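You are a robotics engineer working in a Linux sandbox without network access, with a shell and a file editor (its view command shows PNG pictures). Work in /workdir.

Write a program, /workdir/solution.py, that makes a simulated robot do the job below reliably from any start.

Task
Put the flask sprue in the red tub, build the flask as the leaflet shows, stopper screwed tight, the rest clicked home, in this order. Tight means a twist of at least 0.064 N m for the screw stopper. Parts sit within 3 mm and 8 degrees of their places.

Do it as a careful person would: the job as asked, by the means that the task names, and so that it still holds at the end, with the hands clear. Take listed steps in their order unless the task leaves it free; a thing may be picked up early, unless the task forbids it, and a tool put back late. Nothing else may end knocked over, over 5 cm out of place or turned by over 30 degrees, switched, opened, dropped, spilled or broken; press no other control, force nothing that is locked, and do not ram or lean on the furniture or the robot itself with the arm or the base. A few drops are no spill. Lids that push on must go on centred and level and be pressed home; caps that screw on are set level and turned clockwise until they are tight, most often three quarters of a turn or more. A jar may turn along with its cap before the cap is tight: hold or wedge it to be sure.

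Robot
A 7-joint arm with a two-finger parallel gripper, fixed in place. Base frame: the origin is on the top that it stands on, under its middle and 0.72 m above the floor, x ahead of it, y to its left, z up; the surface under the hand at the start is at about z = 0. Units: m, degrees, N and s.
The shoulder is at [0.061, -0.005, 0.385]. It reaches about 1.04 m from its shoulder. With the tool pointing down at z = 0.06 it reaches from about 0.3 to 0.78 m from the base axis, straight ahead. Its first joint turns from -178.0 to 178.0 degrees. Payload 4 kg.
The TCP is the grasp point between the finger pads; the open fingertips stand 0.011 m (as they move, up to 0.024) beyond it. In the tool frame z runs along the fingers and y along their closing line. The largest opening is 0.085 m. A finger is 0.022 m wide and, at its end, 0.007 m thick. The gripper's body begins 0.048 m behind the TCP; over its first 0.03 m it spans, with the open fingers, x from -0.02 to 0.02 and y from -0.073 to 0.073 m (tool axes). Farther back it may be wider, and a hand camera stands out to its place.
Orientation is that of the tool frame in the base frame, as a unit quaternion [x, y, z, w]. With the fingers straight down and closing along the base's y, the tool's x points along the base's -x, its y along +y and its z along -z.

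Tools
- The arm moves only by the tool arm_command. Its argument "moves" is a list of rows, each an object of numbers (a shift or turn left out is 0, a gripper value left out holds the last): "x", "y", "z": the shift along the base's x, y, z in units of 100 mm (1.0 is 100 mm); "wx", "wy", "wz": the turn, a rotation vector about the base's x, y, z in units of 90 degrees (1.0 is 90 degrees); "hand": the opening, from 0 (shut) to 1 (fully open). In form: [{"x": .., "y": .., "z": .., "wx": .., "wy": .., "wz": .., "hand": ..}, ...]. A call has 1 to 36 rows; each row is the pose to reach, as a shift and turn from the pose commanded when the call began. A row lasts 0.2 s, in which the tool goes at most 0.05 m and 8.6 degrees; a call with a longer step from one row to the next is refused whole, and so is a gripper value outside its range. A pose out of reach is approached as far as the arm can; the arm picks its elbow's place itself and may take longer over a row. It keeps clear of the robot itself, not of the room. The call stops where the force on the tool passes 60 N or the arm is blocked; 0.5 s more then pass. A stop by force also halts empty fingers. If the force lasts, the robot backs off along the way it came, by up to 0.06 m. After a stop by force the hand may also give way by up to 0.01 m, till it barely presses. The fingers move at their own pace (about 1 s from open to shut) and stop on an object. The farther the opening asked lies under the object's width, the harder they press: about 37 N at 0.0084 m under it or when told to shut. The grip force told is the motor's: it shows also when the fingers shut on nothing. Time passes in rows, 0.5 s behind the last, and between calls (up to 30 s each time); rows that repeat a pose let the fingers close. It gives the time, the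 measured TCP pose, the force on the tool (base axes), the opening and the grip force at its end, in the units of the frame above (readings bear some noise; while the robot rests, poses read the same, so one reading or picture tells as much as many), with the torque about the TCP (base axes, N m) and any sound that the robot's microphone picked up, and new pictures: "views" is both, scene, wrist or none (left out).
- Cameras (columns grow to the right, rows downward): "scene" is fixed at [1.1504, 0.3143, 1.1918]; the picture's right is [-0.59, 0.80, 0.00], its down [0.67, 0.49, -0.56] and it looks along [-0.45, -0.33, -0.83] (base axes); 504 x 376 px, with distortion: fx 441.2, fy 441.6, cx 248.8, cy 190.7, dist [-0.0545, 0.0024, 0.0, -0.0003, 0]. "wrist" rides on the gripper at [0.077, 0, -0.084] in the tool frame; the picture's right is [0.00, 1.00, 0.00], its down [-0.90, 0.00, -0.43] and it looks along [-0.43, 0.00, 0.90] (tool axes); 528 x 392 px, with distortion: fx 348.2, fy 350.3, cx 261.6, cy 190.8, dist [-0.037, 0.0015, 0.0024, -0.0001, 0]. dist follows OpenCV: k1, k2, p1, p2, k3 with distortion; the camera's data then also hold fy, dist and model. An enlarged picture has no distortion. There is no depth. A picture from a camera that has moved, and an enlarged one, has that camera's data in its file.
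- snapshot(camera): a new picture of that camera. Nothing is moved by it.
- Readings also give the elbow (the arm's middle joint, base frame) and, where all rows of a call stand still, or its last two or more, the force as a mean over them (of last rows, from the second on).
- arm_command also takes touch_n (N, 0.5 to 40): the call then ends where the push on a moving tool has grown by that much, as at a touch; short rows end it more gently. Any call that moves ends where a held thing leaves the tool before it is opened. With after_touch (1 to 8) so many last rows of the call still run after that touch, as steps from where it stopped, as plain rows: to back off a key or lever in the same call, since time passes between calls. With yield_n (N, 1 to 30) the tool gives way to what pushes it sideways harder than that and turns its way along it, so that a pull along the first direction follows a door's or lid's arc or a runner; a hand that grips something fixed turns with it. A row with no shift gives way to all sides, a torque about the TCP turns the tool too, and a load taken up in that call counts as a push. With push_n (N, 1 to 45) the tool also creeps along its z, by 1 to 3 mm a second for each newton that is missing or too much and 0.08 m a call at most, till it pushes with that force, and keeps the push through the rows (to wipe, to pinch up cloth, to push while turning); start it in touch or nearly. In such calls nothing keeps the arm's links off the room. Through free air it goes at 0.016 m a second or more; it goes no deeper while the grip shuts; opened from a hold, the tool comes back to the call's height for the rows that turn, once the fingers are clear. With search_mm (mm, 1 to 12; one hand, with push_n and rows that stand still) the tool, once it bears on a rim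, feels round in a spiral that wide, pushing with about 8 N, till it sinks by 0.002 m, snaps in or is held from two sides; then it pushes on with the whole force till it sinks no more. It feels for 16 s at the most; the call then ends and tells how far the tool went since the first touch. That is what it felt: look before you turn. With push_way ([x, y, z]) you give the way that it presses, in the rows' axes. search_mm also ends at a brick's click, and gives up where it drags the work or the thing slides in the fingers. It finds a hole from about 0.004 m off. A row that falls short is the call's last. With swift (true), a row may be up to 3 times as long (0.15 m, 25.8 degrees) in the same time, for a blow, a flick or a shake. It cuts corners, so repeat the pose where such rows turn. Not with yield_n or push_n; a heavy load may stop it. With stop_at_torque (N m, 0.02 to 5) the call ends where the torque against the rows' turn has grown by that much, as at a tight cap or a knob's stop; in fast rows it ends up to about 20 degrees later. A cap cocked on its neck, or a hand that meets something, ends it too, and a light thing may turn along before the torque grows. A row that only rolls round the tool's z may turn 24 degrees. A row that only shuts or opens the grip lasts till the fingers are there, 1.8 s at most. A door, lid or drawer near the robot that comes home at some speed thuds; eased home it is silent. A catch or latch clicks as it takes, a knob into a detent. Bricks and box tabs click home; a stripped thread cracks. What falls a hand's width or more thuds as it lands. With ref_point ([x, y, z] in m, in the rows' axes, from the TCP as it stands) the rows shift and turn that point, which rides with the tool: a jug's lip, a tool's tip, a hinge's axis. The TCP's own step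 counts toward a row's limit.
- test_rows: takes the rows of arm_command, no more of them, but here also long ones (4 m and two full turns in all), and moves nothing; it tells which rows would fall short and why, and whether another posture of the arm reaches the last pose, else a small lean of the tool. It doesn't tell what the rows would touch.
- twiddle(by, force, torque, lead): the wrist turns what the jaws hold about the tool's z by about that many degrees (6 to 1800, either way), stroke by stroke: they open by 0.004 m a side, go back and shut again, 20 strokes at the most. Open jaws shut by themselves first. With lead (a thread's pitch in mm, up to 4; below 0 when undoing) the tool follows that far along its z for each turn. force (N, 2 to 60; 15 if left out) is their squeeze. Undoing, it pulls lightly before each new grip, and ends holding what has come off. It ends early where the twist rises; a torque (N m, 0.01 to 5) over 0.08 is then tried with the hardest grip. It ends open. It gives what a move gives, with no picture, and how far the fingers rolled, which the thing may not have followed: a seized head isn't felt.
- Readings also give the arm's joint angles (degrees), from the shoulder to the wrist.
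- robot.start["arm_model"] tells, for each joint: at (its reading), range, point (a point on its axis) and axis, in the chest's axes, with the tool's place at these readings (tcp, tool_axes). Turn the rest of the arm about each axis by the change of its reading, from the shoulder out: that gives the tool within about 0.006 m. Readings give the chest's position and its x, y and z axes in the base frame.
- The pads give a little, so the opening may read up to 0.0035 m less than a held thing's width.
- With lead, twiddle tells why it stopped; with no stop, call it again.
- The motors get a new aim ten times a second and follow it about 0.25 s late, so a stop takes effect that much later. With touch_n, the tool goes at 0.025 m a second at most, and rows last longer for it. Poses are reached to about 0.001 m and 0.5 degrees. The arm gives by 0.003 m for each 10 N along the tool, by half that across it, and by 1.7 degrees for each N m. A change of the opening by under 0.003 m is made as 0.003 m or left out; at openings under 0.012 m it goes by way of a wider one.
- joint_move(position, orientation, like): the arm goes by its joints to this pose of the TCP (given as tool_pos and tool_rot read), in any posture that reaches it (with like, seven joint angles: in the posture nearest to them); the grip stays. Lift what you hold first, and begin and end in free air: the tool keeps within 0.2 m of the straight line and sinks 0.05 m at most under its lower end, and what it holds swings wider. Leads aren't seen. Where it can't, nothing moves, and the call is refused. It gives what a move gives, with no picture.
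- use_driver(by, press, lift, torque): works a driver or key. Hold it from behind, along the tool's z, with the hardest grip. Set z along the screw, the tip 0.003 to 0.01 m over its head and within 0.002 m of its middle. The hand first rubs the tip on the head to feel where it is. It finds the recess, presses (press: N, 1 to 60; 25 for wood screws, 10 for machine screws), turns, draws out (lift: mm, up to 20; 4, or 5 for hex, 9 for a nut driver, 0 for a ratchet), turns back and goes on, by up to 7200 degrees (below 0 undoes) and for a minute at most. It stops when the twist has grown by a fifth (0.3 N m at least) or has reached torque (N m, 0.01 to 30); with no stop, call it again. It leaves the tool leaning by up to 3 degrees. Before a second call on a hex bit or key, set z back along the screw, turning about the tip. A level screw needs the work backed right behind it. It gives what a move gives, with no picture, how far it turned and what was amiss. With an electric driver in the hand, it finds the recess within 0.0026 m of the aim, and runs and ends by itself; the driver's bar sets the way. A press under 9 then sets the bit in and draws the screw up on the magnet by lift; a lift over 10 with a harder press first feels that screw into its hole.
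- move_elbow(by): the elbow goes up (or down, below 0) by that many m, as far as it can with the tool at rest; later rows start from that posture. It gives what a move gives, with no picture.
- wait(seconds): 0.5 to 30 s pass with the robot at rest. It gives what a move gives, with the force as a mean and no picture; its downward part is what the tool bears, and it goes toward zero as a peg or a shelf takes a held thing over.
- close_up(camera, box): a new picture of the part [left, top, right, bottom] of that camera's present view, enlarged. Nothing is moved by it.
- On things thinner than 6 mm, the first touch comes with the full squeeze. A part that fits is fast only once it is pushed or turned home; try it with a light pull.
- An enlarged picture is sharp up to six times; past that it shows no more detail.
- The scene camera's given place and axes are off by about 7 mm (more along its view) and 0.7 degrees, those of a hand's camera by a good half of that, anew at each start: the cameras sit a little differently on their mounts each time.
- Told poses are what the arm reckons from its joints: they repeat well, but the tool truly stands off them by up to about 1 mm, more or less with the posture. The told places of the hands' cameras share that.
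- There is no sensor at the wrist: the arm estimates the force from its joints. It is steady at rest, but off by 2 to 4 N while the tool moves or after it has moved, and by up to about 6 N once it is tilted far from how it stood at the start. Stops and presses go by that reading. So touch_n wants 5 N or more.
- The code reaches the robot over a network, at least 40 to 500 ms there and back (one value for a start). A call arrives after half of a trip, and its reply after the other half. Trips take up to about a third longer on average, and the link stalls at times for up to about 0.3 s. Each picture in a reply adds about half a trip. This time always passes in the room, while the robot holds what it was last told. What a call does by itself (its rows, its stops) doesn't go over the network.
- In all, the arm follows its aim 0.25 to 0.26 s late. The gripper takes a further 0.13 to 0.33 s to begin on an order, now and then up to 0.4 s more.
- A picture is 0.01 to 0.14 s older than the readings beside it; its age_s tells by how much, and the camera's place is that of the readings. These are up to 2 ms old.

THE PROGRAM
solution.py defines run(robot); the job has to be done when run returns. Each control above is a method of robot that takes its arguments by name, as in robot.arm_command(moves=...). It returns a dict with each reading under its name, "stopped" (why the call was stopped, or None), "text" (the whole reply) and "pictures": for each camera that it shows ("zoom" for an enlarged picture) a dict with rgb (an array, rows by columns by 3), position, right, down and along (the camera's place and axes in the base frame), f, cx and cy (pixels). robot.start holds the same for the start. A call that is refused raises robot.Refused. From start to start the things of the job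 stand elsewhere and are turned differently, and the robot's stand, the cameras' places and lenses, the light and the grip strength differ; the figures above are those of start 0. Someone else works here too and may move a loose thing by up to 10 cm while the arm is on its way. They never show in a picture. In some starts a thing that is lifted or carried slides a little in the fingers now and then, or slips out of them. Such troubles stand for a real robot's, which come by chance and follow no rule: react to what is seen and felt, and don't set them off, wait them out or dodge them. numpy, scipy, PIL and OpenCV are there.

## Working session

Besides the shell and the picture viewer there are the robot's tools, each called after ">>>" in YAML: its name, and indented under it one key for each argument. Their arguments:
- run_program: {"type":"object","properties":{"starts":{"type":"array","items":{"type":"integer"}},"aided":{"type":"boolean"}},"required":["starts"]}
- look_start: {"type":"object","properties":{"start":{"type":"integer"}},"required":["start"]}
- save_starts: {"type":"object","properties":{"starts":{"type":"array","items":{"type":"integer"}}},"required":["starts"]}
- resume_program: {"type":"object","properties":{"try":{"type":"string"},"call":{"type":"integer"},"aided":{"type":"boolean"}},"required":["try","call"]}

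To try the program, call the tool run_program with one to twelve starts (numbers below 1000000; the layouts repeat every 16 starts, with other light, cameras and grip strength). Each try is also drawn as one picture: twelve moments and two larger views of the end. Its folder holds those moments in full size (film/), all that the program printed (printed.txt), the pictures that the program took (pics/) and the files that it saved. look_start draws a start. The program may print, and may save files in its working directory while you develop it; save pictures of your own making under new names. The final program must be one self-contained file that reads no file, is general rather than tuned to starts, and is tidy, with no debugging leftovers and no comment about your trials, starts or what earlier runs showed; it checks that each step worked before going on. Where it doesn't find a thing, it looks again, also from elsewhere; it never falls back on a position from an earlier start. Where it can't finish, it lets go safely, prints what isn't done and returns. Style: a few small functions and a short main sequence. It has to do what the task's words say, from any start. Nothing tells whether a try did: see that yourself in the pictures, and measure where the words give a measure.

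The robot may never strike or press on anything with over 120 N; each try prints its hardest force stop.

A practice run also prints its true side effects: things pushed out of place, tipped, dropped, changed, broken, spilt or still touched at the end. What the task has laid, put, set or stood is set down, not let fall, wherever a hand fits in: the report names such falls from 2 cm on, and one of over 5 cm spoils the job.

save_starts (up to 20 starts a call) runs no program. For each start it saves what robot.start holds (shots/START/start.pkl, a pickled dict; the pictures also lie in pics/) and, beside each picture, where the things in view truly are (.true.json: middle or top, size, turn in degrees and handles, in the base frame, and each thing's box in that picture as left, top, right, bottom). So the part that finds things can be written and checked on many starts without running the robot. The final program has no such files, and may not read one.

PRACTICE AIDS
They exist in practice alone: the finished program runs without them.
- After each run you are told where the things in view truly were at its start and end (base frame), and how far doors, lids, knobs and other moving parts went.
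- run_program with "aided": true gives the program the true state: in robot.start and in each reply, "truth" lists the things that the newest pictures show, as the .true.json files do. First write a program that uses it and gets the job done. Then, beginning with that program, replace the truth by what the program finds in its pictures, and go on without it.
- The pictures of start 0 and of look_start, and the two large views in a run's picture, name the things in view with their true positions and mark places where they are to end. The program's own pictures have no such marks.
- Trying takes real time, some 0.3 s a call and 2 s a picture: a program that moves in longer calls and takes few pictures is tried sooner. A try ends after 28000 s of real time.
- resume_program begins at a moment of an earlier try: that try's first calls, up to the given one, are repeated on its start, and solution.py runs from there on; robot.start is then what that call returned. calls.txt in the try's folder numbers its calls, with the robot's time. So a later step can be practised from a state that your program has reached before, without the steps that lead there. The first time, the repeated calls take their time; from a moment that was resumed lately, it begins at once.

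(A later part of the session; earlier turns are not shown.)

```bash
cd /workdir && cat src/60_job.py; cat dev/trace.py
```

```text
# ---------------------------------------------------------------- the sprue

def look_round(arm, bench, thing, top, size):
    """Two close views of a standing thing from opposite sides, with the open fingers well over its top."""
    views, swing = [], bearing(thing.at - SHOULDER)
    first = 90 if wrap(yaw_and_lean(arm.axes)[0] - swing) > 0 else -90
    for yaw in (first, -first):
        travel(arm, np.r_[thing.at[:2], top + 0.05], attitude(swing + yaw), obstacles(bench.things), 0.085)
        views.append(arm.look(np.r_[thing.at[:2], top], size))
    return views


def find_handle(views, shell):
    """The yaw at which a narrow bar of the shell's colour stands out from it, and how clearly."""
    yaws = np.arange(0.0, 360.0, 0.5)
    ahead, left = (np.array([heading(yaw + by) for yaw in yaws])[:, None] for by in (0, 90))
    bar = shell.at + 0.134 * UP + ahead * np.linspace(0.056, 0.078, 10)[:, None]
    scores = 0.0
    for view in views:
        colour = np.maximum(view.likeness("mint"), view.likeness("teal"))
        own, *beside = (np.mean([view.sample(colour, bar + by * left).mean(axis=1) for by in offsets], axis=0)
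                        for offsets in (np.linspace(-0.007, 0.007, 8), np.linspace(0.008, 0.012, 4), np.linspace(-0.012, -0.008, 4)))
        scores += np.maximum(own - np.maximum(*beside), 0)
    near = np.abs(wrap(yaws - yaws[np.argmax(scores)])) < 8
    return bearing(np.maximum(scores[near] - scores.max() / 2, 0) @ ahead[near, 0]), scores.max()


def measure_shell(arm, bench, top):
    """Find the standing shell's axis and handle."""
    shell = bench.things["shell"]
    views = look_round(arm, bench, shell, top, 0.16)
    shell, sharp = fit(views, PARTS["shell"].section, shell, on_table(shell, 0.012))
    yaw, clear = find_handle(views, shell)
    if sharp < PARTS["shell"].sharp or clear < 0.2:
        raise Trouble("the shell is not where it was")
    bench.things["shell"] = Thing(shell.at, yaw)


def pry_pose(shell, towards, side):
    """Fingers astride the sprue's post, leaning so that their ends bear on the shell's rim; also that point of the rim."""
    axes = attitude(towards, 25) if side > 0 else attitude(towards + 180, -25)
    rim = shell.point(0.195) + 0.019 * heading(towards)
    return rim - axes @ [0.006 * side, 0.0, 0.0244], axes, rim


def pry_sprue(arm, bench, towards, side):
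    """Grip the sprue by its post and lever it out over the shell's rim."""
    shell = bench.things["shell"]
    position, axes, rim = pry_pose(shell, towards, side)
    travel(arm, position + 0.07 * UP, axes, obstacles(bench.things), 0.022)
    locate(arm, "shell", shell, within=0.003)
    arm.move(position + 0.008 * UP, axes, step=0.005, touch_n=9)
    locate(arm, "shell", shell, within=0.003)
    arm.move(position + 0.008 * UP, axes)
    arm.grip(0.014)
    arm.rise(-0.02, step=0.002, touch_n=10)
    if not arm.stopped or abs(arm.position[2] - position[2]) > 0.005:
        raise Trouble("the fingers did not find the shell's rim")
    arm.rise(-0.003, step=0.002)
    arm.grip(0.0)
    if not arm.gripping():
        raise Trouble("the sprue's post is not between the fingers")
    arm.heard.clear()
    lever = turn(np.cross(UP, heading(towards)), 1.5)
    for _ in range(8):
        if not arm.has_heard("pop"):
            arm.move(rim + lever @ (arm.position - rim), lever @ arm.axes, step=0.002)
    if not arm.has_heard("pop"):
        raise Trouble("the sprue did not come loose")
    bench.pried = True
    arm.holding, arm.hold = "sprue", Thing(shell.point(0.1845)).seen_from(arm.position, arm.axes)
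    arm.rise(0.03, step=0.005)


def look_at_tub(arm, bench):
    """A picture from over the tub; from other sides too if it is not where it was."""
    things = bench.things
    for yaw in (0, 75, -75, 0):
        spot = things["tub"].at
        travel(arm, spot + 0.3 * UP, attitude(bearing(spot - SHOULDER) + yaw, 5), obstacles(things), 0.085)
        view = arm.look()
        found = find_fittings([view], hull(spot + 0.01 * ROUND), ["tub"])
        things.update(found)
        if found and np.linalg.norm(things["tub"].at - spot) < 0.02:
            return view
    raise Trouble("the tub is not where it was")


def sprue_in_tub(arm, bench):
    view, tub = look_at_tub(arm, bench), bench.things["tub"]
    floor = tub.at + level_grid((-0.056, -0.056), (0.056, 0.056), 0.015, cell=0.001) @ tub.axes.T
    return (view.sample(view.tones[..., 1], floor) < -0.1).sum() > 100


def put_in_tub(arm, bench):
    """Set the held sprue down on the floor of the tub."""
    things = bench.things
    look_at_tub(arm, bench)
    spots = things["tub"].at + level_grid((-0.02, -0.02), (0.03, 0.03), 0.004, cell=0.02).reshape(-1, 3) @ things["tub"].axes.T
    blocks = obstacles(things, but=["tub"])
    place = max((Thing(spot, yaw) for spot in spots for yaw in range(0, 360, 15)),
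                key=lambda place: ease(carrying(arm.hold, place), 0.03, blocks) - 0.15 * np.linalg.norm(place.at - things["tub"].at))
    position, axes = carrying(arm.hold, place)
    travel(arm, position + 0.07 * UP, axes, obstacles(things))
    check_grip(arm)
    arm.move(position + 0.015 * UP, axes, step=0.005, touch_n=8)
    lower(arm, -0.005)
    if underside(arm) > 0.025:
        raise Trouble("the sprue did not reach the tub's floor")
    arm.grip(0.03)
    arm.holding = None
    arm.rise(0.07, step=0.015)


def take_sprue(arm, bench):
    """Pry along the sprue's crossbar, which runs towards the handle, so that the fingertips go down beside it."""
    bench.require("shell")
    for _ in range(3):
        if not bench.things["shell"].lying:
            measure_shell(arm, bench, 0.248)
            shell, blocks = bench.things["shell"], obstacles(bench.things, but=["shell"])
            free, *way = max((ease(pry_pose(shell, *way)[:2], 0.016, blocks), *way)
                             for way in itertools.product((shell.yaw, shell.yaw + 180), (1, -1)))
            if free > ENOUGH:
                return pry_sprue(arm, bench, *way)
        stage(arm, bench, "shell")
    raise Trouble("the hand cannot get at the sprue")


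def remove_sprue(arm, bench):
    if not bench.pried:
        take_sprue(arm, bench)
    if arm.holding:
        put_in_tub(arm, bench)
    if not sprue_in_tub(arm, bench):
        raise Trouble("the sprue is not in the tub")


# ---------------------------------------------------------------- building

def measure_part(arm, bench, name):
    """Find the part that was just put on the flask; returns how far it stands over its seat."""
    part, thing = PARTS[name], bench.things[name]
    views = look_round(arm, bench, thing, thing.at[2] + part.height, 2 * part.radius + 0.03)
    thing, sharp = fit(views, part.section, thing, shifts(*(0.005 * np.eye(3))))
    if sharp < part.sharp:
        bench.built.remove(name)
        del bench.things[name]
        raise Trouble(f"the {name} is not on the flask")
    bench.things[name] = Thing(thing.at, bench.things[name].yaw)
    return thing.at[2] - part.seat


def push_home(arm, part):
    """Push the part down, harder each time if it is to click and has not, then ease off."""
    for force in part.snap * np.array([1.0, 1.4, 1.8]) if part.snap else [8.0]:
        if not arm.has_heard("snap"):
            arm.push(min(float(force), 42.0), rows=8)
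    arm.push(2, rows=5)


def press(arm, bench, name):
    """Press the part down with the fingertips."""
    part, thing = PARTS[name], bench.things[name]
    reach = part.height + fingertip(part.press)
    travel(arm, thing.at + (reach + 0.03) * UP, attitude(yaw_and_lean(arm.axes)[0]), obstacles(bench.things))
    arm.grip(part.press)
    arm.rise(part.seat - 0.002 + reach - arm.position[2], step=0.003, touch_n=6)
    push_home(arm, part)
    bench.things[name] = Thing(np.r_[thing.at[:2], max(arm.position[2] - reach, part.seat)], thing.yaw)
    arm.rise(0.04)


def set_on(arm, bench, name, place):
    """Lower the held part into the flask, feeling for the way in if it bears on a rim."""
    part = PARTS[name]
    position, axes = carrying(arm.hold, place)
    above = (part.entry + 0.008 - place.at[2]) * UP
    travel(arm, position + above, axes, obstacles(bench.things))
    check_grip(arm)
    measure_hold(arm)
    position, axes = carrying(arm.hold, place)
    arm.settle(position + above, axes)
    for slid in (0.0025, 0.0025, 0.008, 0.008):
        lower(arm, part.release)
        if underside(arm) < part.release + slid or not arm.gripping():
            return
        arm.push(8, rows=3, search_mm=4)
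        arm.push(2, rows=3)
        if underside(arm) > part.release + slid:
            arm.move(np.r_[position[:2], arm.position[2] + 0.002], step=0.002)
    raise Trouble(f"the {name} does not go in")


def put_on(arm, bench, name, place):
    """Bring the part to the flask and let go of it there."""
    part = PARTS[name]
    if name == "shell":
        fetch(arm, bench, name, place)
    else:
        fetch(arm, bench, name)
        place = best_turn(part, arm.hold, place.at, obstacles(bench.things, but=["fixture", *bench.built]))[1]
    set_on(arm, bench, name, place)
    if part.snap and part.release == part.seat and arm.gripping():
        push_home(arm, part)
    let_go(arm, bench)


def add_part(arm, bench, name):
    """Put the part on the flask, press it home and see that it is. One that fell and is not on the table may be on the flask."""
    part, things = PARTS[name], bench.things
    if name not in bench.built:
        base = things["foot" if name == "shell" else bench.built[-1] if bench.built else "fixture"]
        place = Thing(np.r_[base.at[:2], part.release], bench.handle_yaw())
        arm.heard.clear()
        if name in things:
            put_on(arm, bench, name, place)
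        things.setdefault(name, place)
        bench.built.append(name)
    for _ in range(3):
        if part.press is not None and not arm.has_heard("snap"):
            press(arm, bench, name)
        home = measure_part(arm, bench, name) < 0.002 + (name == "stopper") * (part.release - part.seat)
        if home and (arm.has_heard("snap") or not part.snap):
            return
    if not home:
        raise Trouble(f"the {name} is not home")
    print(f"The {name} is down on its seat, but no click was heard.")


def grip_flask(arm, bench, tip, width, yaw):
    """Grip the flask on its axis, with the fingertips at this height."""
    position = np.r_[bench.things["shell"].at[:2], tip + fingertip(width)]
    axes = attitude(bearing(position - SHOULDER) + yaw)
    travel(arm, position + 0.045 * UP, axes, obstacles(bench.things), width + 0.014)
    arm.settle(position, axes)


def roll(arm, by, **options):
    arm.follow([(arm.position, turn(UP, angle) @ arm.axes) for angle in np.linspace(0, by, int(abs(by) / 2.5) + 2)[1:]], **options)


def tighten(arm, bench):
    """One stroke on the stopper, under a push that wedges the flask in its nest; true if the twist ended it early."""
    part = PARTS["stopper"]
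    grip_flask(arm, bench, part.seat + 0.0125, part.width, 40)
    arm.grip(part.width - 0.009)
    arm.push(10, rows=3)
    before = yaw_and_lean(arm.axes)[0]
    roll(arm, -80, push_n=10, push_way=[0, 0, -1], stop_at_torque=0.2)
    stuck = "torque" in (arm.stopped or "") and wrap(before - yaw_and_lean(arm.axes)[0]) < 15
    arm.push(2, rows=3)
    arm.grip(part.opening)
    arm.rise(0.04)
    return stuck


def screw_stopper(arm, bench):
    """Screw the stopper down until it twice withstands far more than the twist asked, or takes the flask along."""
    part, things = PARTS["stopper"], bench.things
    add_part(arm, bench, "stopper")
    if things["stopper"].at[2] > part.seat + 0.002:
        grip_flask(arm, bench, part.release + 0.0125, part.width, 60)
        arm.read(arm.robot.twiddle(by=660, force=15, torque=0.075, lead=3))
        arm.rise(0.03)
        things["stopper"] = Thing(np.r_[things["stopper"].at[:2], part.seat])
    measure_shell(arm, bench, part.seat + part.height)
    held = 0
    for _ in range(16):
        before, stuck = things["shell"].yaw, tighten(arm, bench)
        measure_shell(arm, bench, part.seat + part.height)
        held = held + 1 if stuck or wrap(before - things["shell"].yaw) > 4.0 else 0
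        if held == 2:
            break
    if held < 2 or measure_part(arm, bench, "stopper") > 0.002:
        raise Trouble("the stopper is not tight")


def align_handle(arm, bench):
    """Turn the flask in its nest until the handle points as the leaflet shows."""
    for _ in range(4):
        measure_shell(arm, bench, PARTS["stopper"].seat + PARTS["stopper"].height)
        off = wrap(bench.handle_yaw() - bench.things["shell"].yaw)
        if abs(off) < 3.0:
            return
        grip_flask(arm, bench, 0.1945, 0.062, -off / 2)
        arm.grip(0.053)
        roll(arm, off)
        arm.grip(0.076)
        arm.rise(0.05)
    raise Trouble("the handle does not point as the leaflet shows")


def recover(arm, bench):
    """Free the hand without dropping anything and lift it clear."""
    name = arm.holding
    if name in PARTS and arm.gripping():
        arm.rise(0.04)
        place = free_place(name, arm.hold, bench.table, bench.obstacles_for(name, but=[]), [arm.position * [1, 1, 0]])
        if place:
            with contextlib.suppress(Trouble):
                return put_down(arm, bench, place)
    if arm.holding and arm.gripping():
        lower(arm, -0.012)
    arm.holding = None
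    arm.grip(min(arm.opening + 0.008, 0.085))
    arm.rise(0.05)


def attempt(step, arm, bench, *arguments):
    """Do the step; after a mishap, free the hand, look over the table and try again."""
    for left in (4, 3, 2, 1, 0):
        try:
            if (left < 4 or not bench.surveyed) and not arm.holding:
                survey(arm, bench)
            return step(arm, bench, *arguments)
        except (Trouble, arm.robot.Refused):
            if not (left and arm.holding == "sprue" and arm.gripping()):
                recover(arm, bench)
            if not left:
                raise


def run(robot):
    arm, bench = Arm(robot), Bench(robot)
    try:
        draw_in(arm, bench)
        attempt(remove_sprue, arm, bench)
        for name in PARTS:
            if name == "liner":
                attempt(clear_fixture, arm, bench)
            if name == "stopper":
                attempt(screw_stopper, arm, bench)
                attempt(align_handle, arm, bench)
            else:
                attempt(add_part, arm, bench, name)
    except (Trouble, robot.Refused) as trouble:
        print(f"Not finished: {trouble}. Not built in: {', '.join(bench.loose()) or 'nothing'}.")
    arm.rise(0.08)


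import pickle, time, traceback, functools
NAMES={'flask foot':'foot','liner cushion':'cushion','steel liner':'liner','rubber collar':'collar','tea strainer':'strainer','small flask shell':'shell','neck gasket':'gasket','screw stopper':'stopper','stopper spring':'spring','pouring button':'button','inner cup':'inner cup','flask cup':'cup','red tub':'tub','leaflet':'leaflet','flask sprue':'sprue'}
< truncated lines 344-355 >
...'stopper' and 'shell' in RAW and 'stopper' in STATE['bench'].built: return true1(name)+' shell y%s'%RAW['shell']['yaw']
    return true1(name)
def true1(name):
    t=RAW.get(name)
    if not t or 'centre' not in t: return ''
    c=np.array(t['centre'],float)
    if name in PARTS and t['tilt']<45: c=c-UP*PARTS[name].height/2-(0.0175*heading(t['yaw']) if name=='shell' else 0)
    return 'TRUE%s y%s t%s'%(mm(c),t['yaw'],t['tilt'])
def slide(call,r):
    arm=STATE['arm']; n=arm.holding if arm else None
    if 'tool_pos' not in r or not r.get('truth'): return
    t=next((t for t in r['truth'] if NAMES[t['name']]==n),None)
    if not n: STATE['in']=None
    if not t: return
    ax=Rotation.from_quat(r['tool_rot']).as_matrix(); c=(np.array(t['centre'])-r['tool_pos'])@ax; old=STATE.get('in')
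    if old and old[0]==n and np.linalg.norm(c-old[1])>0.002: log('   ~SLIDE',n,call,'by(tool)',mm(c-old[1]),'by(base)',mm(ax@(c-old[1])),'tilt',old[2],t['tilt'],'z%.0f'%(t['centre'][2]*1e3),'w%.1f sq%.0f'%(r['grip_width']*1e3,r['finger_force']))
    if not old or old[0]!=n or np.linalg.norm(c-old[1])>0.002: STATE['in']=(n,c,t['tilt'])
class Spy:
    def __init__(s,robot): s._r=robot; s.start=robot.start; s.Refused=robot.Refused; s.note(robot.start)
    def note(s,r):
        for t in r.get('truth') or []: RAW[NAMES[t['name']]]=t
        STATE['t']=r.get('t',STATE['t'])
    def __getattr__(s,name):
        def call(**kw):
            STATE['calls']+=1
            try: r=getattr(s._r,name)(**kw)
            except s.Refused as e: STATE['calls']-=1; log('   REFUSED',name,str(e)[:40],np.round(STATE['arm'].joints).astype(int),np.round(kw.get('like',0)).astype(int),mm(kw.get('position',0))); raise
            s.note(r); slide(name,r)
            if name not in('close_up','snapshot'):
                odd=[l[:130] for l in r['text'].split('\n') if not l.startswith(('t:','tool_','wrist_f','torque','grip_w','finger_f','joint','elbow','chest','mean f'))]
                if STATE['arm'] and STATE['arm'].holding and 'finger_force' in r and r['finger_force']<8 and r['grip_width']>STATE['arm'].asked+0.002 and r['grip_width']<PARTS.get(STATE['arm'].holding,PARTS['foot']).width+0.005: log('   ~SLACK',STATE['arm'].holding,r['finger_force'])
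                odd=['touch' if 'as much as was asked' in l else l for l in odd]
                opts={k:v for k,v in kw.items() if k in('push_n','search_mm','by','stop_at_torque')}
                if odd or (opts and set(opts)!={'push_n'}) or opts.get('push_n',0)>10: log('     ',name[:3],opts or '',mm(r['tool_pos']),'F',r['wrist_force'],'w%.1f'%(r['grip_width']*1e3),*odd)
            return r
        return call
def traced(name,what=None):
    f=globals()[name]
    @functools.wraps(f)
    def g(*a,**k):
        arm=STATE['arm']; held=arm.holding if arm else None
        if what=='head': log(name,*[fmt(x) for x in a if fmt(x)])
        try: r=f(*a,**k)
        except Trouble as e:
            if not getattr(e,'told',0): log('!! TROUBLE in',name,':',e,'w%.1f sq%.0f'%(arm.opening*1e3,arm.squeeze)); e.told=1
            raise
        if what!='head':
            n=next((x for x in a if isinstance(x,str)),what or held)
            log('  ',name,*[fmt(x) for x in a if fmt(x)],'->',fmt(r),'|',fmt(STATE['bench'].things.get(n)) if name in('measure_part','measure_shell','let_go','put_down','look_for') else '',fmt(arm.hold.carried_to(arm.position,arm.axes))+' w%.1f sq%.0f'%(arm.opening*1e3,arm.squeeze) if arm.holding else '',true(n))
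        return r
    globals()[name]=g
_fit=fit
def fit(views,section,thing,freedoms):
    r=_fit(views,section,thing,freedoms)
    if not STATE.get('quiet'):
        STATE['pic']+=1; n=next(k for k,p in PARTS.items() if p.section is section)
        log('      fit#%d'%STATE['pic'],n,'moved',mm(r[0].at-thing.at),'sharp %.2f'%r[1])
        pickle.dump(dict(views=[(v.picture,v.hand,v.mountv) for v in views],name=n,before=(thing.at,thing.axes),after=(r[0].at,r[0].axes),freedoms=freedoms,true=RAW.get(n)),open('fit%03d.pkl'%STATE['pic'],'wb'))
    return r
_look=Arm.look
def look(self,*a,**k):
    v=_look(self,*a,**k); v.hand=(self.position,self.axes,self.opening); v.mountv=self.mount; return v
Arm.look=look
_fp=find_parts
def find_parts(views,area,names,things,*a,**k):
    STATE['quiet']=1; r=_fp(views,area,names,things,*a,**k); STATE['quiet']=0; STATE['n']+=1
    pickle.dump(dict(views=[(v.picture,v.hand) for v in views],mount=STATE['arm'].mount,wood=STATE['arm'].wood,table=area,raw=RAW,names=names,things={n:(t.at,t.axes) for n,t in things.items()}),open('parts%d.pkl'%STATE['n'],'wb'))
    len(views)>1 and log('   found',len(views),'views;',' '.join(n+(fmt(r[n]) if n in r else ' MISSING') for n in names if n not in r or n not in RAW or n=='shell' or np.hypot(*(r[n].at-RAW[n]['centre'])[:2])>0.003)); return r
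_cal=calibrate
def calibrate(arm,f):
    r=_cal(arm,f); log('   calibrated',fmt(f),'->',fmt(r),'%.1f'%r.yaw,mm(arm.mount)); return r
def dump(tag):
    b,a=STATE['bench'],STATE['arm']
    log('STATE',tag,repr(dict(things={n:(t.at.round(5).tolist(),t.axes.round(5).tolist()) for n,t in b.things.items()},built=b.built,table=b.table.round(3).tolist() if b.table is not None else None,mount=a.mount.round(6).tolist(),wood=a.wood.round(4).tolist(),extra={k:v for k,v in vars(b).items() if isinstance(v,(bool,set,str,float))})))
_ai=Arm.__init__; _bi=Bench.__init__
def ai(s,robot):
    if 'wrist' not in robot.start.get('pictures',{}): robot.start['pictures']={'wrist':robot.snapshot(camera='wrist')['pictures']['wrist'],'scene':robot.snapshot(camera='scene')['pictures']['scene']}
    _ai(s,robot); STATE['arm']=s
def bi(s,robot): _bi(s,robot); STATE['bench']=s
Arm.__init__=ai; Bench.__init__=bi
for n in ('survey','stage','add_part','remove_sprue','pry_sprue','put_in_tub','screw_stopper','pick_up','recover','align_handle'):
    if n in globals(): traced(n,'head')
for n,w in (('locate',None),('look_for',None),('measure_hold',None),('put_down',None),('let_go',None),('measure_part',None),('measure_shell','shell'),('press',None),('set_on',None),('find_handle','shell'),('tighten','stopper'),('sprue_in_tub','sprue')):
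    if n in globals(): traced(n,w)
for n in ('add_part','remove_sprue'):
    def wrapd(f):
        def g(*a): dump(fmt(a[-1])); return f(*a)
        return g
    globals()[n]=wrapd(globals()[n])
def restore(robot,d):
    arm,bench=Arm(robot),Bench(robot); arm.mount=np.array(d['mount']); arm.wood=np.array(d['wood']) if 'wood' in d else None; bench.built=d['built']; bench.table=np.float32(d['table'])
    bench.things.update({n:Thing(a,axes=np.array(x)) for n,(a,x) in d['things'].items()}); vars(bench).update(d['extra']); return arm,bench
_run=run
def run(robot):
    try: (RESUME if 'RESUME' in globals() else _run)(Spy(robot))
    except Exception as e: log('' if isinstance(e,Trouble) else traceback.format_exc()[-1500:]); print(traceback.format_exc().strip().split('\n')[-1])
    log('END')
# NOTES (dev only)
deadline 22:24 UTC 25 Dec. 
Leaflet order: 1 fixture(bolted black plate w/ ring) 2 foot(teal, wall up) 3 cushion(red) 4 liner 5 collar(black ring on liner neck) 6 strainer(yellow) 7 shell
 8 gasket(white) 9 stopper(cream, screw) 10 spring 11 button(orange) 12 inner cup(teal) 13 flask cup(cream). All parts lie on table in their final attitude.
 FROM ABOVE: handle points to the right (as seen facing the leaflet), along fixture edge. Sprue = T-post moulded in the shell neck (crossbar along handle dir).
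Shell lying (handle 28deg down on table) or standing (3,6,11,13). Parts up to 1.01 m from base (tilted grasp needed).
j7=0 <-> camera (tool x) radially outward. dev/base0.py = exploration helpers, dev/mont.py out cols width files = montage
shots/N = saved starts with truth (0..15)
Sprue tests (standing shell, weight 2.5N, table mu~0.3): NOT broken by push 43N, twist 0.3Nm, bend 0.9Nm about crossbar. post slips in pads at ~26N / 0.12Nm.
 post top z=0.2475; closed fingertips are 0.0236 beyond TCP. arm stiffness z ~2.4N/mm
Profiles mm (r,z): foot base r49 z0-8, wall 41.4-43.2 top20, floor~5, inner ring 21.8-24.2 top14.2 | cushion r20.5 chamf 19@20 dish 13@20,12@17 | liner r39, shoulder flat r27.2@155.3, neck r19 top169 inner 14.8/16.2
 collar 27/19.4 h10 | strainer flange 19.1 z30-36,18.2@37, inner13, body14.4 | spring 6.6/4.2 h20 | inner cup 25, 23.2@30 | gasket 22/16.4 h8 | stopper r21 z11-25 recess 12.4/11.4 floor20 hole7
 button 11, 10@16 | cup 34.6 z0-22, 28.8@50, 27.1@52.  Fixture bolts at +-53.2mm (bright hex tops z~8) -> hand-eye calibration targets (need lateral offsets too).
close_up returns no readings. Real time ~0.25 s per sim s + 2 s/picture. Elbow wanders when rolling the tool in rows; joint_move(like) resets.
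```

```bash
cd /workdir && sed -n 1,18p dev/trace.py; cat tmp/drop.py; cat dev/findeval.py dev/poseval.py dev/lay.py dev/ed.py; ls runs/055*; cat dev/log.sh dev/brief.sh dev/odd.sh
```

```text
import pickle, time, traceback, functools
NAMES={'flask foot':'foot','liner cushion':'cushion','steel liner':'liner','rubber collar':'collar','tea strainer':'strainer','small flask shell':'shell','neck gasket':'gasket','screw stopper':'stopper','stopper spring':'spring','pouring button':'button','inner cup':'inner cup','flask cup':'cup','red tub':'tub','leaflet':'leaflet','flask sprue':'sprue'}
RAW={}; STATE={'n':0,'t':0,'calls':0,'arm':None,'bench':None,'pic':0}; LOGF=open('log.txt','w')
def log(*a):
    print('%3d %4.0f'%(STATE['calls'],STATE['t']),*a,file=LOGF,flush=True)
def mm(v): return '('+' '.join('%.1f'%(x*1e3) for x in np.ravel(v))+')'
def fmt(v):
    if isinstance(v,Thing): return mm(v.at)+'y%.0f'%v.yaw+('t%.1f'%np.degrees(np.arccos(min(1,v.axes[2,2]))) if v.axes[2,2]<0.9999 else '')
    if isinstance(v,(float,np.floating)): return '%.4g'%v
    if isinstance(v,(tuple,list)): return '['+', '.join(fmt(x) for x in v[:4])+']'
    if isinstance(v,(str,int,np.integer,np.bool_)) or v is None: return str(v)
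    return ''
def true(name):
    if name=='stopper' and 'shell' in RAW and 'stopper' in STATE['bench'].built: return true1(name)+' shell y%s'%RAW['shell']['yaw']
    return true1(name)
def true1(name):
def RESUME(robot):
    arm,bench=Arm(robot),Bench(robot)
    draw_in(arm,bench); survey(arm,bench); th=bench.things; rng=np.random.default_rng(int(abs(arm.mount[0])*1e6))
    for name in list(PARTS)[::-1]:
      if name=='shell': continue
      for h in (0.06,0.22,0.22):
        try:
            g=best_grip(PARTS[name],[th[name]],obstacles(th,but=[name]))
            if g[0]<0.003: stage(arm,bench,name); g=best_grip(PARTS[name],[th[name]],obstacles(th,but=[name]))
            old=th[name]; pick_up(arm,bench,name,*g[1:])
            place=free_place(name,arm.hold,bench.table,obstacles(th),[th['fixture'].at]); p,a=carrying(arm.hold,place)
            p=within_reach(p+h*UP,a); way=heading(bearing(p-SHOULDER)+90*rng.choice([-1,1])); v=0.0 if h<0.1 else 0.025
            travel(arm,p-way*4*v,a,obstacles(th))
            rows=[dict(zip('xyz',(way*v*10*(i+1)).tolist())) for i in range(8)]
            for r in rows[1:]: r['hand']=min(1,(PARTS[name].width+0.008)/0.085)
            r=arm.read(robot.arm_command(moves=rows)); arm.holding=None; arm.grip(0.085); robot.wait(seconds=2)
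            robot.snapshot(camera='scene'); robot.snapshot(camera='wrist'); t=RAW[name]
            log('DROP',name,h,'tilt',t['tilt'],'went',mm(np.array(t['centre'])-place.at))
            if t['tilt']>10 or t['centre'][2]>PARTS[name].height/2+0.003 or t['centre'][2]<0: th[name]=Thing(np.r_[t['centre'][:2],0]); break
            th[name]=Thing(np.r_[t['centre'][:2],0])
        except (Trouble,TypeError,AttributeError) as e: log('DROP',name,'skip',e); recover(arm,bench); break
    survey(arm,bench)
exec(open('/workdir/dev/lay.py').read())
from multiprocessing import Pool
cv2.setNumThreads(1)
def one(f):
    d=load_parts(f)
    if len(d['views'])<9: return None
    vs=d['views']; fx=d['things']['fixture']; T=find_table(vs,fx.at,fx); out={}; tr=d['true']
    fit_=find_fittings(vs,T,['tub','leaflet']); things={**d['things'],**fit_}
    S={n:sightings(vs,T,n,3) for n in d['names']}
    for n in d['names']:
        if n not in tr: continue
        good=[s for s,t in S[n] if np.linalg.norm((t.point(PARTS[n].height/2)-tr[n].point(PARTS[n].height/2))[:2])<0.012]
        bad=[(s,t) for s,t in S[n] if np.linalg.norm((t.point(PARTS[n].height/2)-tr[n].point(PARTS[n].height/2))[:2])>=0.012 and not any(covers(o,x,t.point(.01)) for o,x in {**tr,**things}.items() if o not in(n,'sprue'))]
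        out[n]=(max(good,default=0),max([s for s,t in bad],default=0))
    return f,out,{n:np.linalg.norm((fit_[n].at-tr[n].at)[:2]) if n in fit_ and n in tr else None for n in('tub',)},list(fit_)
if __name__=='__main__':
    fs=[f for g in sys.argv[1:] for f in sorted(glob.glob(f'/workdir/runs/{g}/parts1.pkl'))]
    R=[r for r in Pool(2).map(one,fs) if r]
    print(len(R),[ (f.split('/')[3],e,l) for f,o,e,l in R if len(l)<2 or (e['tub'] or 0)>.01])
    for n in PARTS:
        a=np.array([o[n] for f,o,*_ in R if n in o]); nm=[f.split('/')[3][-6:] for f,o,*_ in R if n in o]; m=a[:,0]-a[:,1]
        print('%-10s true min %.2f (%s) med %.2f | false max %.2f (%s) | margin min %.2f (%s)'%(n,a[:,0].min(),nm[a[:,0].argmin()],np.median(a[:,0]),a[:,1].max(),nm[a[:,1].argmax()],m.min(),nm[m.argmin()]),np.round(np.sort(m)[:4],2))
exec(open('/workdir/dev/lay.py').read())
from multiprocessing import Pool
cv2.setNumThreads(1)
def one(f):
    d=load_parts(f)
    if len(d['views'])<9: return []
    vs=d['views']; tr=d['true']; out=[]
    for n in d['names']:
        if n not in tr or n=='shell': continue
        S=sightings(vs,d['table'],n,3); e=lambda t:np.linalg.norm((t.at-tr[n].at)[:2])
        S=[(s,e(t)) for s,t in S if e(t)<0.04]
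        s,err=max(S,default=(0,1))
        if err>0.005 or s<0.7: out.append('%s %s s%.2f e%.0f'%(f.split('/')[3][-9:]+f[-5],n,s,err*1e3))
    return out
if __name__=='__main__':
    fs=[f for g in sys.argv[1:] for f in sorted(glob.glob(f'/workdir/runs/{g}'))]
    print(len(fs),*[x for r in Pool(2).map(one,fs) for x in r],sep='; ')
import pickle,json,glob,sys
exec(open('/workdir/src/00_head.py').read()); exec(open('/workdir/src/10_geom.py').read()); exec(open('/workdir/src/30_plan.py').read()); exec(open('/workdir/dev/aided.py').read())
FIX={0:(.600,-.140),1:(.594,-.131),2:(.489,.257),3:(.49,.275),4:(.603,-.147),5:(.331,-.107),6:(.594,-.142),7:(.6,-.148),8:(.603,-.133),9:(.351,-.505),10:(.597,-.153),11:(.337,-.532),12:(.394,.465),13:(.600,-.140),14:(.601,.252),15:(.58,-.144)}
def layout(k):
    things={}
    for f in sorted(glob.glob(f'/workdir/shots/{k}/pics/*.true.json')):
        j=json.load(open(f)); absorb(j if isinstance(j,list) else j['things'],things)
    things['fixture']=Thing(np.r_[FIX[k],0.0],0); return things
def start(k): return pickle.load(open(f'/workdir/shots/{k}/start.pkl','rb'))
class FakeArm:
    def __init__(s,hand,mount=np.zeros(6),wood=None): s.position,s.axes,s.opening=hand; s.mount=mount; s.wood=wood
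def surveys():
    for f in sorted(glob.glob('/workdir/runs/*/survey.pkl')):
        d=pickle.load(open(f,'rb')); k=int(f.split('start')[1].split('/')[0]); th={}; absorb(list(d['raw'].values()),th); th['fixture']=Thing(np.r_[FIX[k%16],0.0],0)
        yield k,[View(p,FakeArm(h)) for p,h in d['views']],d['table'],th
exec(open('/workdir/src/40_see.py').read())
def overlay(view,section,thing,scale=2,mask=True):
    im=cv2.resize(view.rgb[:,:,::-1].astype('u1'),None,fx=scale,fy=scale,interpolation=cv2.INTER_CUBIC)
    P=outline(section,(view.origin-thing.at)@thing.axes)[0]@thing.axes.T+thing.at
    for u,v in view.project(P): cv2.circle(im,(int(((u+.5)*scale-.5)*8),int(((v+.5)*scale-.5)*8)),8,(255,0,255),-1,cv2.LINE_AA,3)
    if mask:
        cs,_=cv2.findContours(cv2.resize((view.free<.5).astype('u1'),None,fx=scale,fy=scale),cv2.RETR_LIST,cv2.CHAIN_APPROX_SIMPLE); cv2.drawContours(im,cs,-1,(0,255,0),1)
    return im
def sheet(ims,cols,name='/workdir/tmp/a.png',w=None):
    w=w or 1900//cols; ims=[cv2.resize(i,(w,int(w*ims[0].shape[0]/ims[0].shape[1])),interpolation=cv2.INTER_AREA) for i in ims]; ims+=[ims[0]*0]*(-len(ims)%cols)
    cv2.imwrite(name,np.vstack([np.hstack(ims[i:i+cols]) for i in range(0,len(ims),cols)]))
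exec(open('/workdir/src/45_find.py').read())
def plan_view(th,table=None,title='',extra=(),S=420):
    im=np.full((int(1.9*S),int(1.5*S),3),255,np.uint8); px=lambda p:(int((p[0]+.3)*S),int((.95-p[1])*S))
    if table is not None: cv2.fillPoly(im,[np.array([px(p) for p in table.reshape(-1,2)])],(179,222,245))
    for c in STAND: cv2.circle(im,px(c),int(c[2]*S),(150,150,150),-1)
    for n,t in th.items():
        if n=='sprue': continue
        for c in columns(n,t): cv2.circle(im,px(c),max(1,int(c[2]*S)),{'leaflet':(220,220,220),'tub':(0,0,255),'fixture':(0,0,0),'shell':(200,200,0)}.get(n,(255,80,80)),-1)
    for n,t in th.items(): cv2.putText(im,n,px(t.at),0,.4,(0,110,0),1,cv2.LINE_AA)
    for r in (.32,.66): cv2.circle(im,px((.06,0)),int(r*S),(100,100,100),1)
    for p in extra: cv2.circle(im,px(p),3,(255,0,255),-1)
    cv2.putText(im,title,(10,30),0,1,(0,0,0),2); return im
def load_fit(run,n):
    d=pickle.load(open(glob.glob(f'/workdir/runs/{run:03d}_start*' if isinstance(run,int) else f'/workdir/runs/{run}')[0]+'/fit%03d.pkl'%n,'rb'))
    d['views']=[View(p,FakeArm(h,m)) for p,h,m in d['views']]
    for k in('before','after'): d[k]=Thing(d[k][0],axes=d[k][1])
    return d
def raw2(v): return cv2.resize(v.rgb[:,:,::-1].astype('u1'),None,fx=2,fy=2,interpolation=cv2.INTER_CUBIC)
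def load_parts(f):
    d=pickle.load(open(f,'rb')); wood=d.get('wood')
    if wood is None: wood=np.median([wood_tone(tones(cv2.GaussianBlur(p['rgb'].astype('f4'),(0,0),.7))) for p,h in d['views']],axis=0)
    d['wood']=wood; d['views']=[View(p,FakeArm(h,d['mount'],wood)) for p,h in d['views']]
    d['true']={}; absorb(list(d['raw'].values()),d['true']); d['things']={n:Thing(a,axes=x) for n,(a,x) in d['things'].items()}; return d
def sub(p,*pairs):
    p='/workdir/src/'+p; s=open(p).read()
    for a,b in pairs:
        assert s.count(a)==1,(p,a,s.count(a)); s=s.replace(a,b)
    open(p,'w').write(s)
def cut(p,a,b,new):
    p='/workdir/src/'+p; s=open(p).read(); i=s.index(a); j=s.index(b,i) if b else len(s); open(p,'w').write(s[:i]+new+s[j:])
runs/055_start61:
calls.txt
film
film.png
fit001.pkl
fit002.pkl
fit003.pkl
fit004.pkl
fit005.pkl
fit006.pkl
fit007.pkl
fit008.pkl
fit009.pkl
fit010.pkl
fit011.pkl
fit012.pkl
fit013.pkl
fit014.pkl
fit015.pkl
fit016.pkl
fit017.pkl
fit018.pkl
fit019.pkl
fit020.pkl
fit021.pkl
fit022.pkl
fit023.pkl
fit024.pkl
fit025.pkl
fit026.pkl
fit027.pkl
fit028.pkl
fit029.pkl
fit030.pkl
fit031.pkl
fit032.pkl
fit033.pkl
fit034.pkl
fit035.pkl
fit036.pkl
fit037.pkl
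fit038.pkl
fit039.pkl
fit040.pkl
fit041.pkl
fit042.pkl
fit043.pkl
fit044.pkl
fit045.pkl
fit046.pkl
fit047.pkl
fit048.pkl
fit049.pkl
fit050.pkl
fit051.pkl
fit052.pkl
fit053.pkl
fit054.pkl
fit055.pkl
fit056.pkl
log.txt
parts1.pkl
parts10.pkl
parts2.pkl
parts3.pkl
parts4.pkl
parts5.pkl
parts6.pkl
parts7.pkl
parts8.pkl
parts9.pkl
pics
printed.txt
solution.py

runs/055_start62:
calls.txt
film
film.png
fit001.pkl
fit002.pkl
fit003.pkl
fit004.pkl
fit005.pkl
fit006.pkl
fit007.pkl
fit008.pkl
fit009.pkl
fit010.pkl
fit011.pkl
fit012.pkl
fit013.pkl
fit014.pkl
fit015.pkl
fit016.pkl
fit017.pkl
fit018.pkl
fit019.pkl
fit020.pkl
fit021.pkl
fit022.pkl
fit023.pkl
fit024.pkl
fit025.pkl
fit026.pkl
fit027.pkl
fit028.pkl
fit029.pkl
fit030.pkl
fit031.pkl
fit032.pkl
fit033.pkl
fit034.pkl
fit035.pkl
fit036.pkl
fit037.pkl
fit038.pkl
fit039.pkl
fit040.pkl
fit041.pkl
fit042.pkl
fit043.pkl
fit044.pkl
fit045.pkl
fit046.pkl
fit047.pkl
fit048.pkl
fit049.pkl
fit050.pkl
fit051.pkl
fit052.pkl
fit053.pkl
fit054.pkl
fit055.pkl
fit056.pkl
fit057.pkl
fit058.pkl
log.txt
parts1.pkl
parts2.pkl
parts3.pkl
parts4.pkl
parts5.pkl
parts6.pkl
parts7.pkl
parts8.pkl
parts9.pkl
pics
printed.txt
solution.py

runs/055_start63:
calls.txt
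film
film.png
log.txt
pics
printed.txt
solution.py

runs/055_start67:
calls.txt
film
film.png
fit001.pkl
fit002.pkl
fit003.pkl
fit004.pkl
fit005.pkl
fit006.pkl
fit007.pkl
fit008.pkl
fit009.pkl
fit010.pkl
fit011.pkl
fit012.pkl
fit013.pkl
fit014.pkl
fit015.pkl
fit016.pkl
fit017.pkl
fit018.pkl
fit019.pkl
fit020.pkl
fit021.pkl
fit022.pkl
fit023.pkl
fit024.pkl
fit025.pkl
fit026.pkl
fit027.pkl
fit028.pkl
fit029.pkl
fit030.pkl
fit031.pkl
fit032.pkl
fit033.pkl
fit034.pkl
fit035.pkl
fit036.pkl
fit037.pkl
fit038.pkl
fit039.pkl
fit040.pkl
fit041.pkl
fit042.pkl
fit043.pkl
fit044.pkl
fit045.pkl
fit046.pkl
fit047.pkl
fit048.pkl
fit049.pkl
fit050.pkl
fit051.pkl
fit052.pkl
fit053.pkl
fit054.pkl
fit055.pkl
fit056.pkl
fit057.pkl
log.txt
parts1.pkl
parts2.pkl
parts3.pkl
parts4.pkl
parts5.pkl
parts6.pkl
parts7.pkl
pics
printed.txt
solution.py
#!/bin/bash
# usage: log.sh [start] ; newest run of that start
d=$(ls -d /workdir/runs/*_start${1:-*} | tail -1); grep -v ' STATE ' $d/log.txt | cut -c1-${W:-220}
#!/bin/bash
# brief log: no fit/locate lines
d=$(ls -d /workdir/runs/*_start${1:-*} | tail -1); grep -v -E ' STATE |fit#|  locate |  let_go|  put_down| touch$|[0-9] pick_up|  measure_hold|find_handle' $d/log.txt | cut -c1-${W:-170}
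#!/bin/bash
# only the odd lines of a run
for d in /workdir/runs/$1; do echo "== $(basename $d)"; grep -E 'TROUBLE|SLIDE|SLACK|REFUSED|search_mm|left the|MISSING|Traceback|out of reach|blocked|thud|crack|tighten|align_handle' $d/log.txt | sed "s/arm {'push_n': 8, 'search_mm': 4}/search/; s/the tool went since the first touch://; s/stopped in row [0-9]*://; s/  */ /g" | cut -c1-${W:-150}; done
```

```bash
cd /workdir && cat dev/aided.py; for s in 61 62 67; do grep DROP runs/055_start$s/log.txt | awk '{$1="";$2="";print}' | cut -c1-70 | tr '\n' ';' ; echo; tail -3 runs/055_start$s/calls.txt | cut -c1-150; done
```

```text
NAMES={'flask foot':'foot','liner cushion':'cushion','steel liner':'liner','rubber collar':'collar','tea strainer':'strainer','small flask shell':'shell','neck gasket':'gasket','screw stopper':'stopper','stopper spring':'spring','pouring button':'button','inner cup':'inner cup','flask cup':'cup','red tub':'tub','leaflet':'leaflet','flask sprue':'sprue'}
RAW={}
def absorb(truth,things):
    for t in truth:
        n=NAMES[t['name']]; RAW[n]=t; c=np.array(t.get('centre',t.get('top')),float)
        if n=='tub': things[n]=Thing(c*[1,1,0],t['yaw'])
        elif n=='leaflet': things[n]=Thing(c*[1,1,0]+0.097*heading(t['yaw']-90),t['yaw']-90)
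        elif n=='shell':
            if t['tilt']>45:
                u=heading(t['yaw']-90); things[n]=Thing(c*[1,1,0]-0.0975*u-0.0155*heading(t['yaw'])+[0,0,0.048],t['yaw']-90,90,61)
            else: things[n]=Thing(c-[0,0,0.0975]-0.0175*heading(t['yaw']),t['yaw'])
        elif n=='sprue': things[n]=Thing(c-[0,0,0.0315],t['yaw'])
        else: things[n]=Thing(c-[0,0,PARTS[n].height/2],t['yaw'])
def peek(arm,things,cam='wrist'):
    r=arm.robot.snapshot(camera=cam); absorb(r['truth'],things); return r
def show(tag,arm,*names):
    print(tag,np.round(arm.position,4).tolist(),'F',arm.force.tolist(),'w',arm.opening,arm.heard or '',(arm.stopped or '')[:90],*[(n,RAW[n]['centre'],RAW[n]['tilt']) for n in names if n in RAW]); arm.heard.clear()
  DROP cup 0.06 tilt 0 went (7.0 1.0 26.0);  DROP cup 0.22 tilt 0 went (-1.0 -36.0 26.0);  DROP cup 0.22 tilt 0 went (6.0 -2.0 26.0);  DROP inner cup 0.06 tilt 0 went (-1.0 3.0 15.0);  DROP inner cup 0.22 tilt 0 went (-1.0 25.0 15.0);  DROP inner cup 0.22 tilt 180 went (25.0 -68.0 15.0);  DROP button 0.06 tilt 180 went (23.0 -27.0 8.0);  DROP spring 0.06 tilt 0 went (-0.0 -0.0 10.0);  DROP spring 0.22 tilt 90 went (-14.0 -95.0 7.0);  DROP stopper 0.06 tilt 180 went (-22.0 -78.0 13.0);  DROP gasket 0.06 tilt 0 went (23.0 -21.0 4.0);  DROP gasket 0.22 tilt 0 went (130.0 -27.0 4.0);  DROP gasket 0.22 tilt 0 went (137.0 -72.0 4.0);  DROP strainer 0.06 tilt 81 went (-78.0 96.0 -703.0);  DROP collar 0.06 tilt 0 went (26.0 -6.0 5.0);  DROP collar 0.22 tilt 180 went (50.0 -34.0 5.0);  DROP liner 0.06 tilt 0 went (-1.0 -0.0 85.0);  DROP liner skip there is no free way for the arm;  DROP cushion 0.06 tilt 0 went (-2.0 17.0 10.0);  DROP cushion 0.22 tilt 180 went (3.0 16.0 10.0);  DROP foot 0.06 tilt 0 went (2.0 -5.0 10.0);  DROP foot 0.22 tilt 0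 went (16.0 -44.0 10.0);  DROP foot 0.22 tilt 0 went (14.0 -10.0 10.0);
702 1095.4 s joint_move
703 1096.5 s arm_command
704 1096.7 s close_up
  DROP cup 0.06 tilt 0 went (2.0 -0.0 26.0);  DROP cup 0.22 tilt 0 went (48.0 -16.0 26.0);  DROP cup 0.22 tilt 0 went (31.0 -31.0 26.0);  DROP inner cup 0.06 tilt 0 went (-1.0 -4.0 15.0);  DROP inner cup 0.22 tilt 0 went (-13.0 -43.0 15.0);  DROP inner cup 0.22 tilt 0 went (-12.0 10.0 15.0);  DROP button 0.06 tilt 180 went (-6.0 40.0 8.0);  DROP spring 0.06 tilt 90 went (-6.0 -26.0 7.0);  DROP stopper 0.06 tilt 0 went (11.0 -3.0 13.0);  DROP stopper 0.22 tilt 0 went (102.0 -75.0 13.0);  DROP stopper 0.22 tilt 0 went (-25.0 28.0 13.0);  DROP gasket 0.06 tilt 0 went (10.0 -13.0 4.0);  DROP gasket 0.22 tilt 7 went (108.0 -169.0 17.0);  DROP strainer 0.06 tilt 180 went (43.0 -41.0 19.0);  DROP collar 0.06 tilt 0 went (1.0 -21.0 5.0);  DROP collar 0.22 tilt 18 went (57.0 82.0 13.0);  DROP liner 0.06 tilt 0 went (1.0 -1.0 85.0);  DROP liner 0.22 tilt 90 went (-172.0 51.0 39.0);  DROP cushion 0.06 tilt 0 went (-1.0 1.0 10.0);  DROP cushion 0.22 tilt 0 went (30.0 -30.0 10.0);  DROP cushion 0.22 tilt 13 went (42.0 -63.0 14.0);  DROP foot 0.06 tilt 0 went (1.0 -8.0 10.0);  DROP foot 0.22 tilt 0 went (-3.0 -18.0 10.0);  DROP foot 0.22 tilt 0 went (73.0 -1.0 10.0);
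718 1038.7 s joint_move
719 1039.7 s arm_command
720 1039.7 s close_up
  DROP cup 0.06 tilt 0 went (14.0 -26.0 26.0);  DROP cup 0.22 tilt 0 went (-10.0 13.0 26.0);  DROP cup 0.22 tilt 0 went (-28.0 115.0 -694.0);  DROP inner cup 0.06 tilt 0 went (1.0 -0.0 15.0);  DROP inner cup 0.22 tilt 0 went (15.0 -11.0 15.0);  DROP inner cup 0.22 tilt 0 went (-102.0 47.0 15.0);  DROP button 0.06 tilt 0 went (1.0 -0.0 8.0);  DROP button 0.22 tilt 0 went (-8.0 23.0 8.0);  DROP button 0.22 tilt 0 went (18.0 -24.0 8.0);  DROP spring 0.06 tilt 0 went (2.0 -0.0 10.0);  DROP spring 0.22 tilt 90 went (-48.0 98.0 7.0);  DROP stopper 0.06 tilt 180 went (22.0 -66.0 13.0);  DROP gasket 0.06 tilt 0 went (15.0 -6.0 4.0);  DROP gasket 0.22 tilt 0 went (131.0 72.0 4.0);  DROP gasket 0.22 tilt 180 went (146.0 -26.0 4.0);  DROP strainer 0.06 tilt 0 went (1.0 1.0 19.0);  DROP strainer 0.22 tilt 81 went (36.0 -27.0 17.0);  DROP collar 0.06 tilt 0 went (10.0 -14.0 5.0);  DROP collar 0.22 tilt 0 went (50.0 -22.0 5.0);  DROP collar 0.22 tilt 9 went (247.0 -120.0 9.0);  DROP liner 0.06 tilt 0 went (-0.0 -0.0 85.0);  DROP liner 0.22 tilt 0 went (-17.0 14.0 85.0);  DROP liner 0.22 tilt 0 went (-31.0 20.0 85.0);  DROP cushion 0.06 tilt 0 went (8.0 -11.0 10.0);  DROP cushion 0.22 tilt 180 went (-8.0 -1.0 10.0);  DROP foot skip the foot is not where it was;
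693 1041.5 s joint_move
694 1042.5 s arm_command
695 1042.7 s close_up
```

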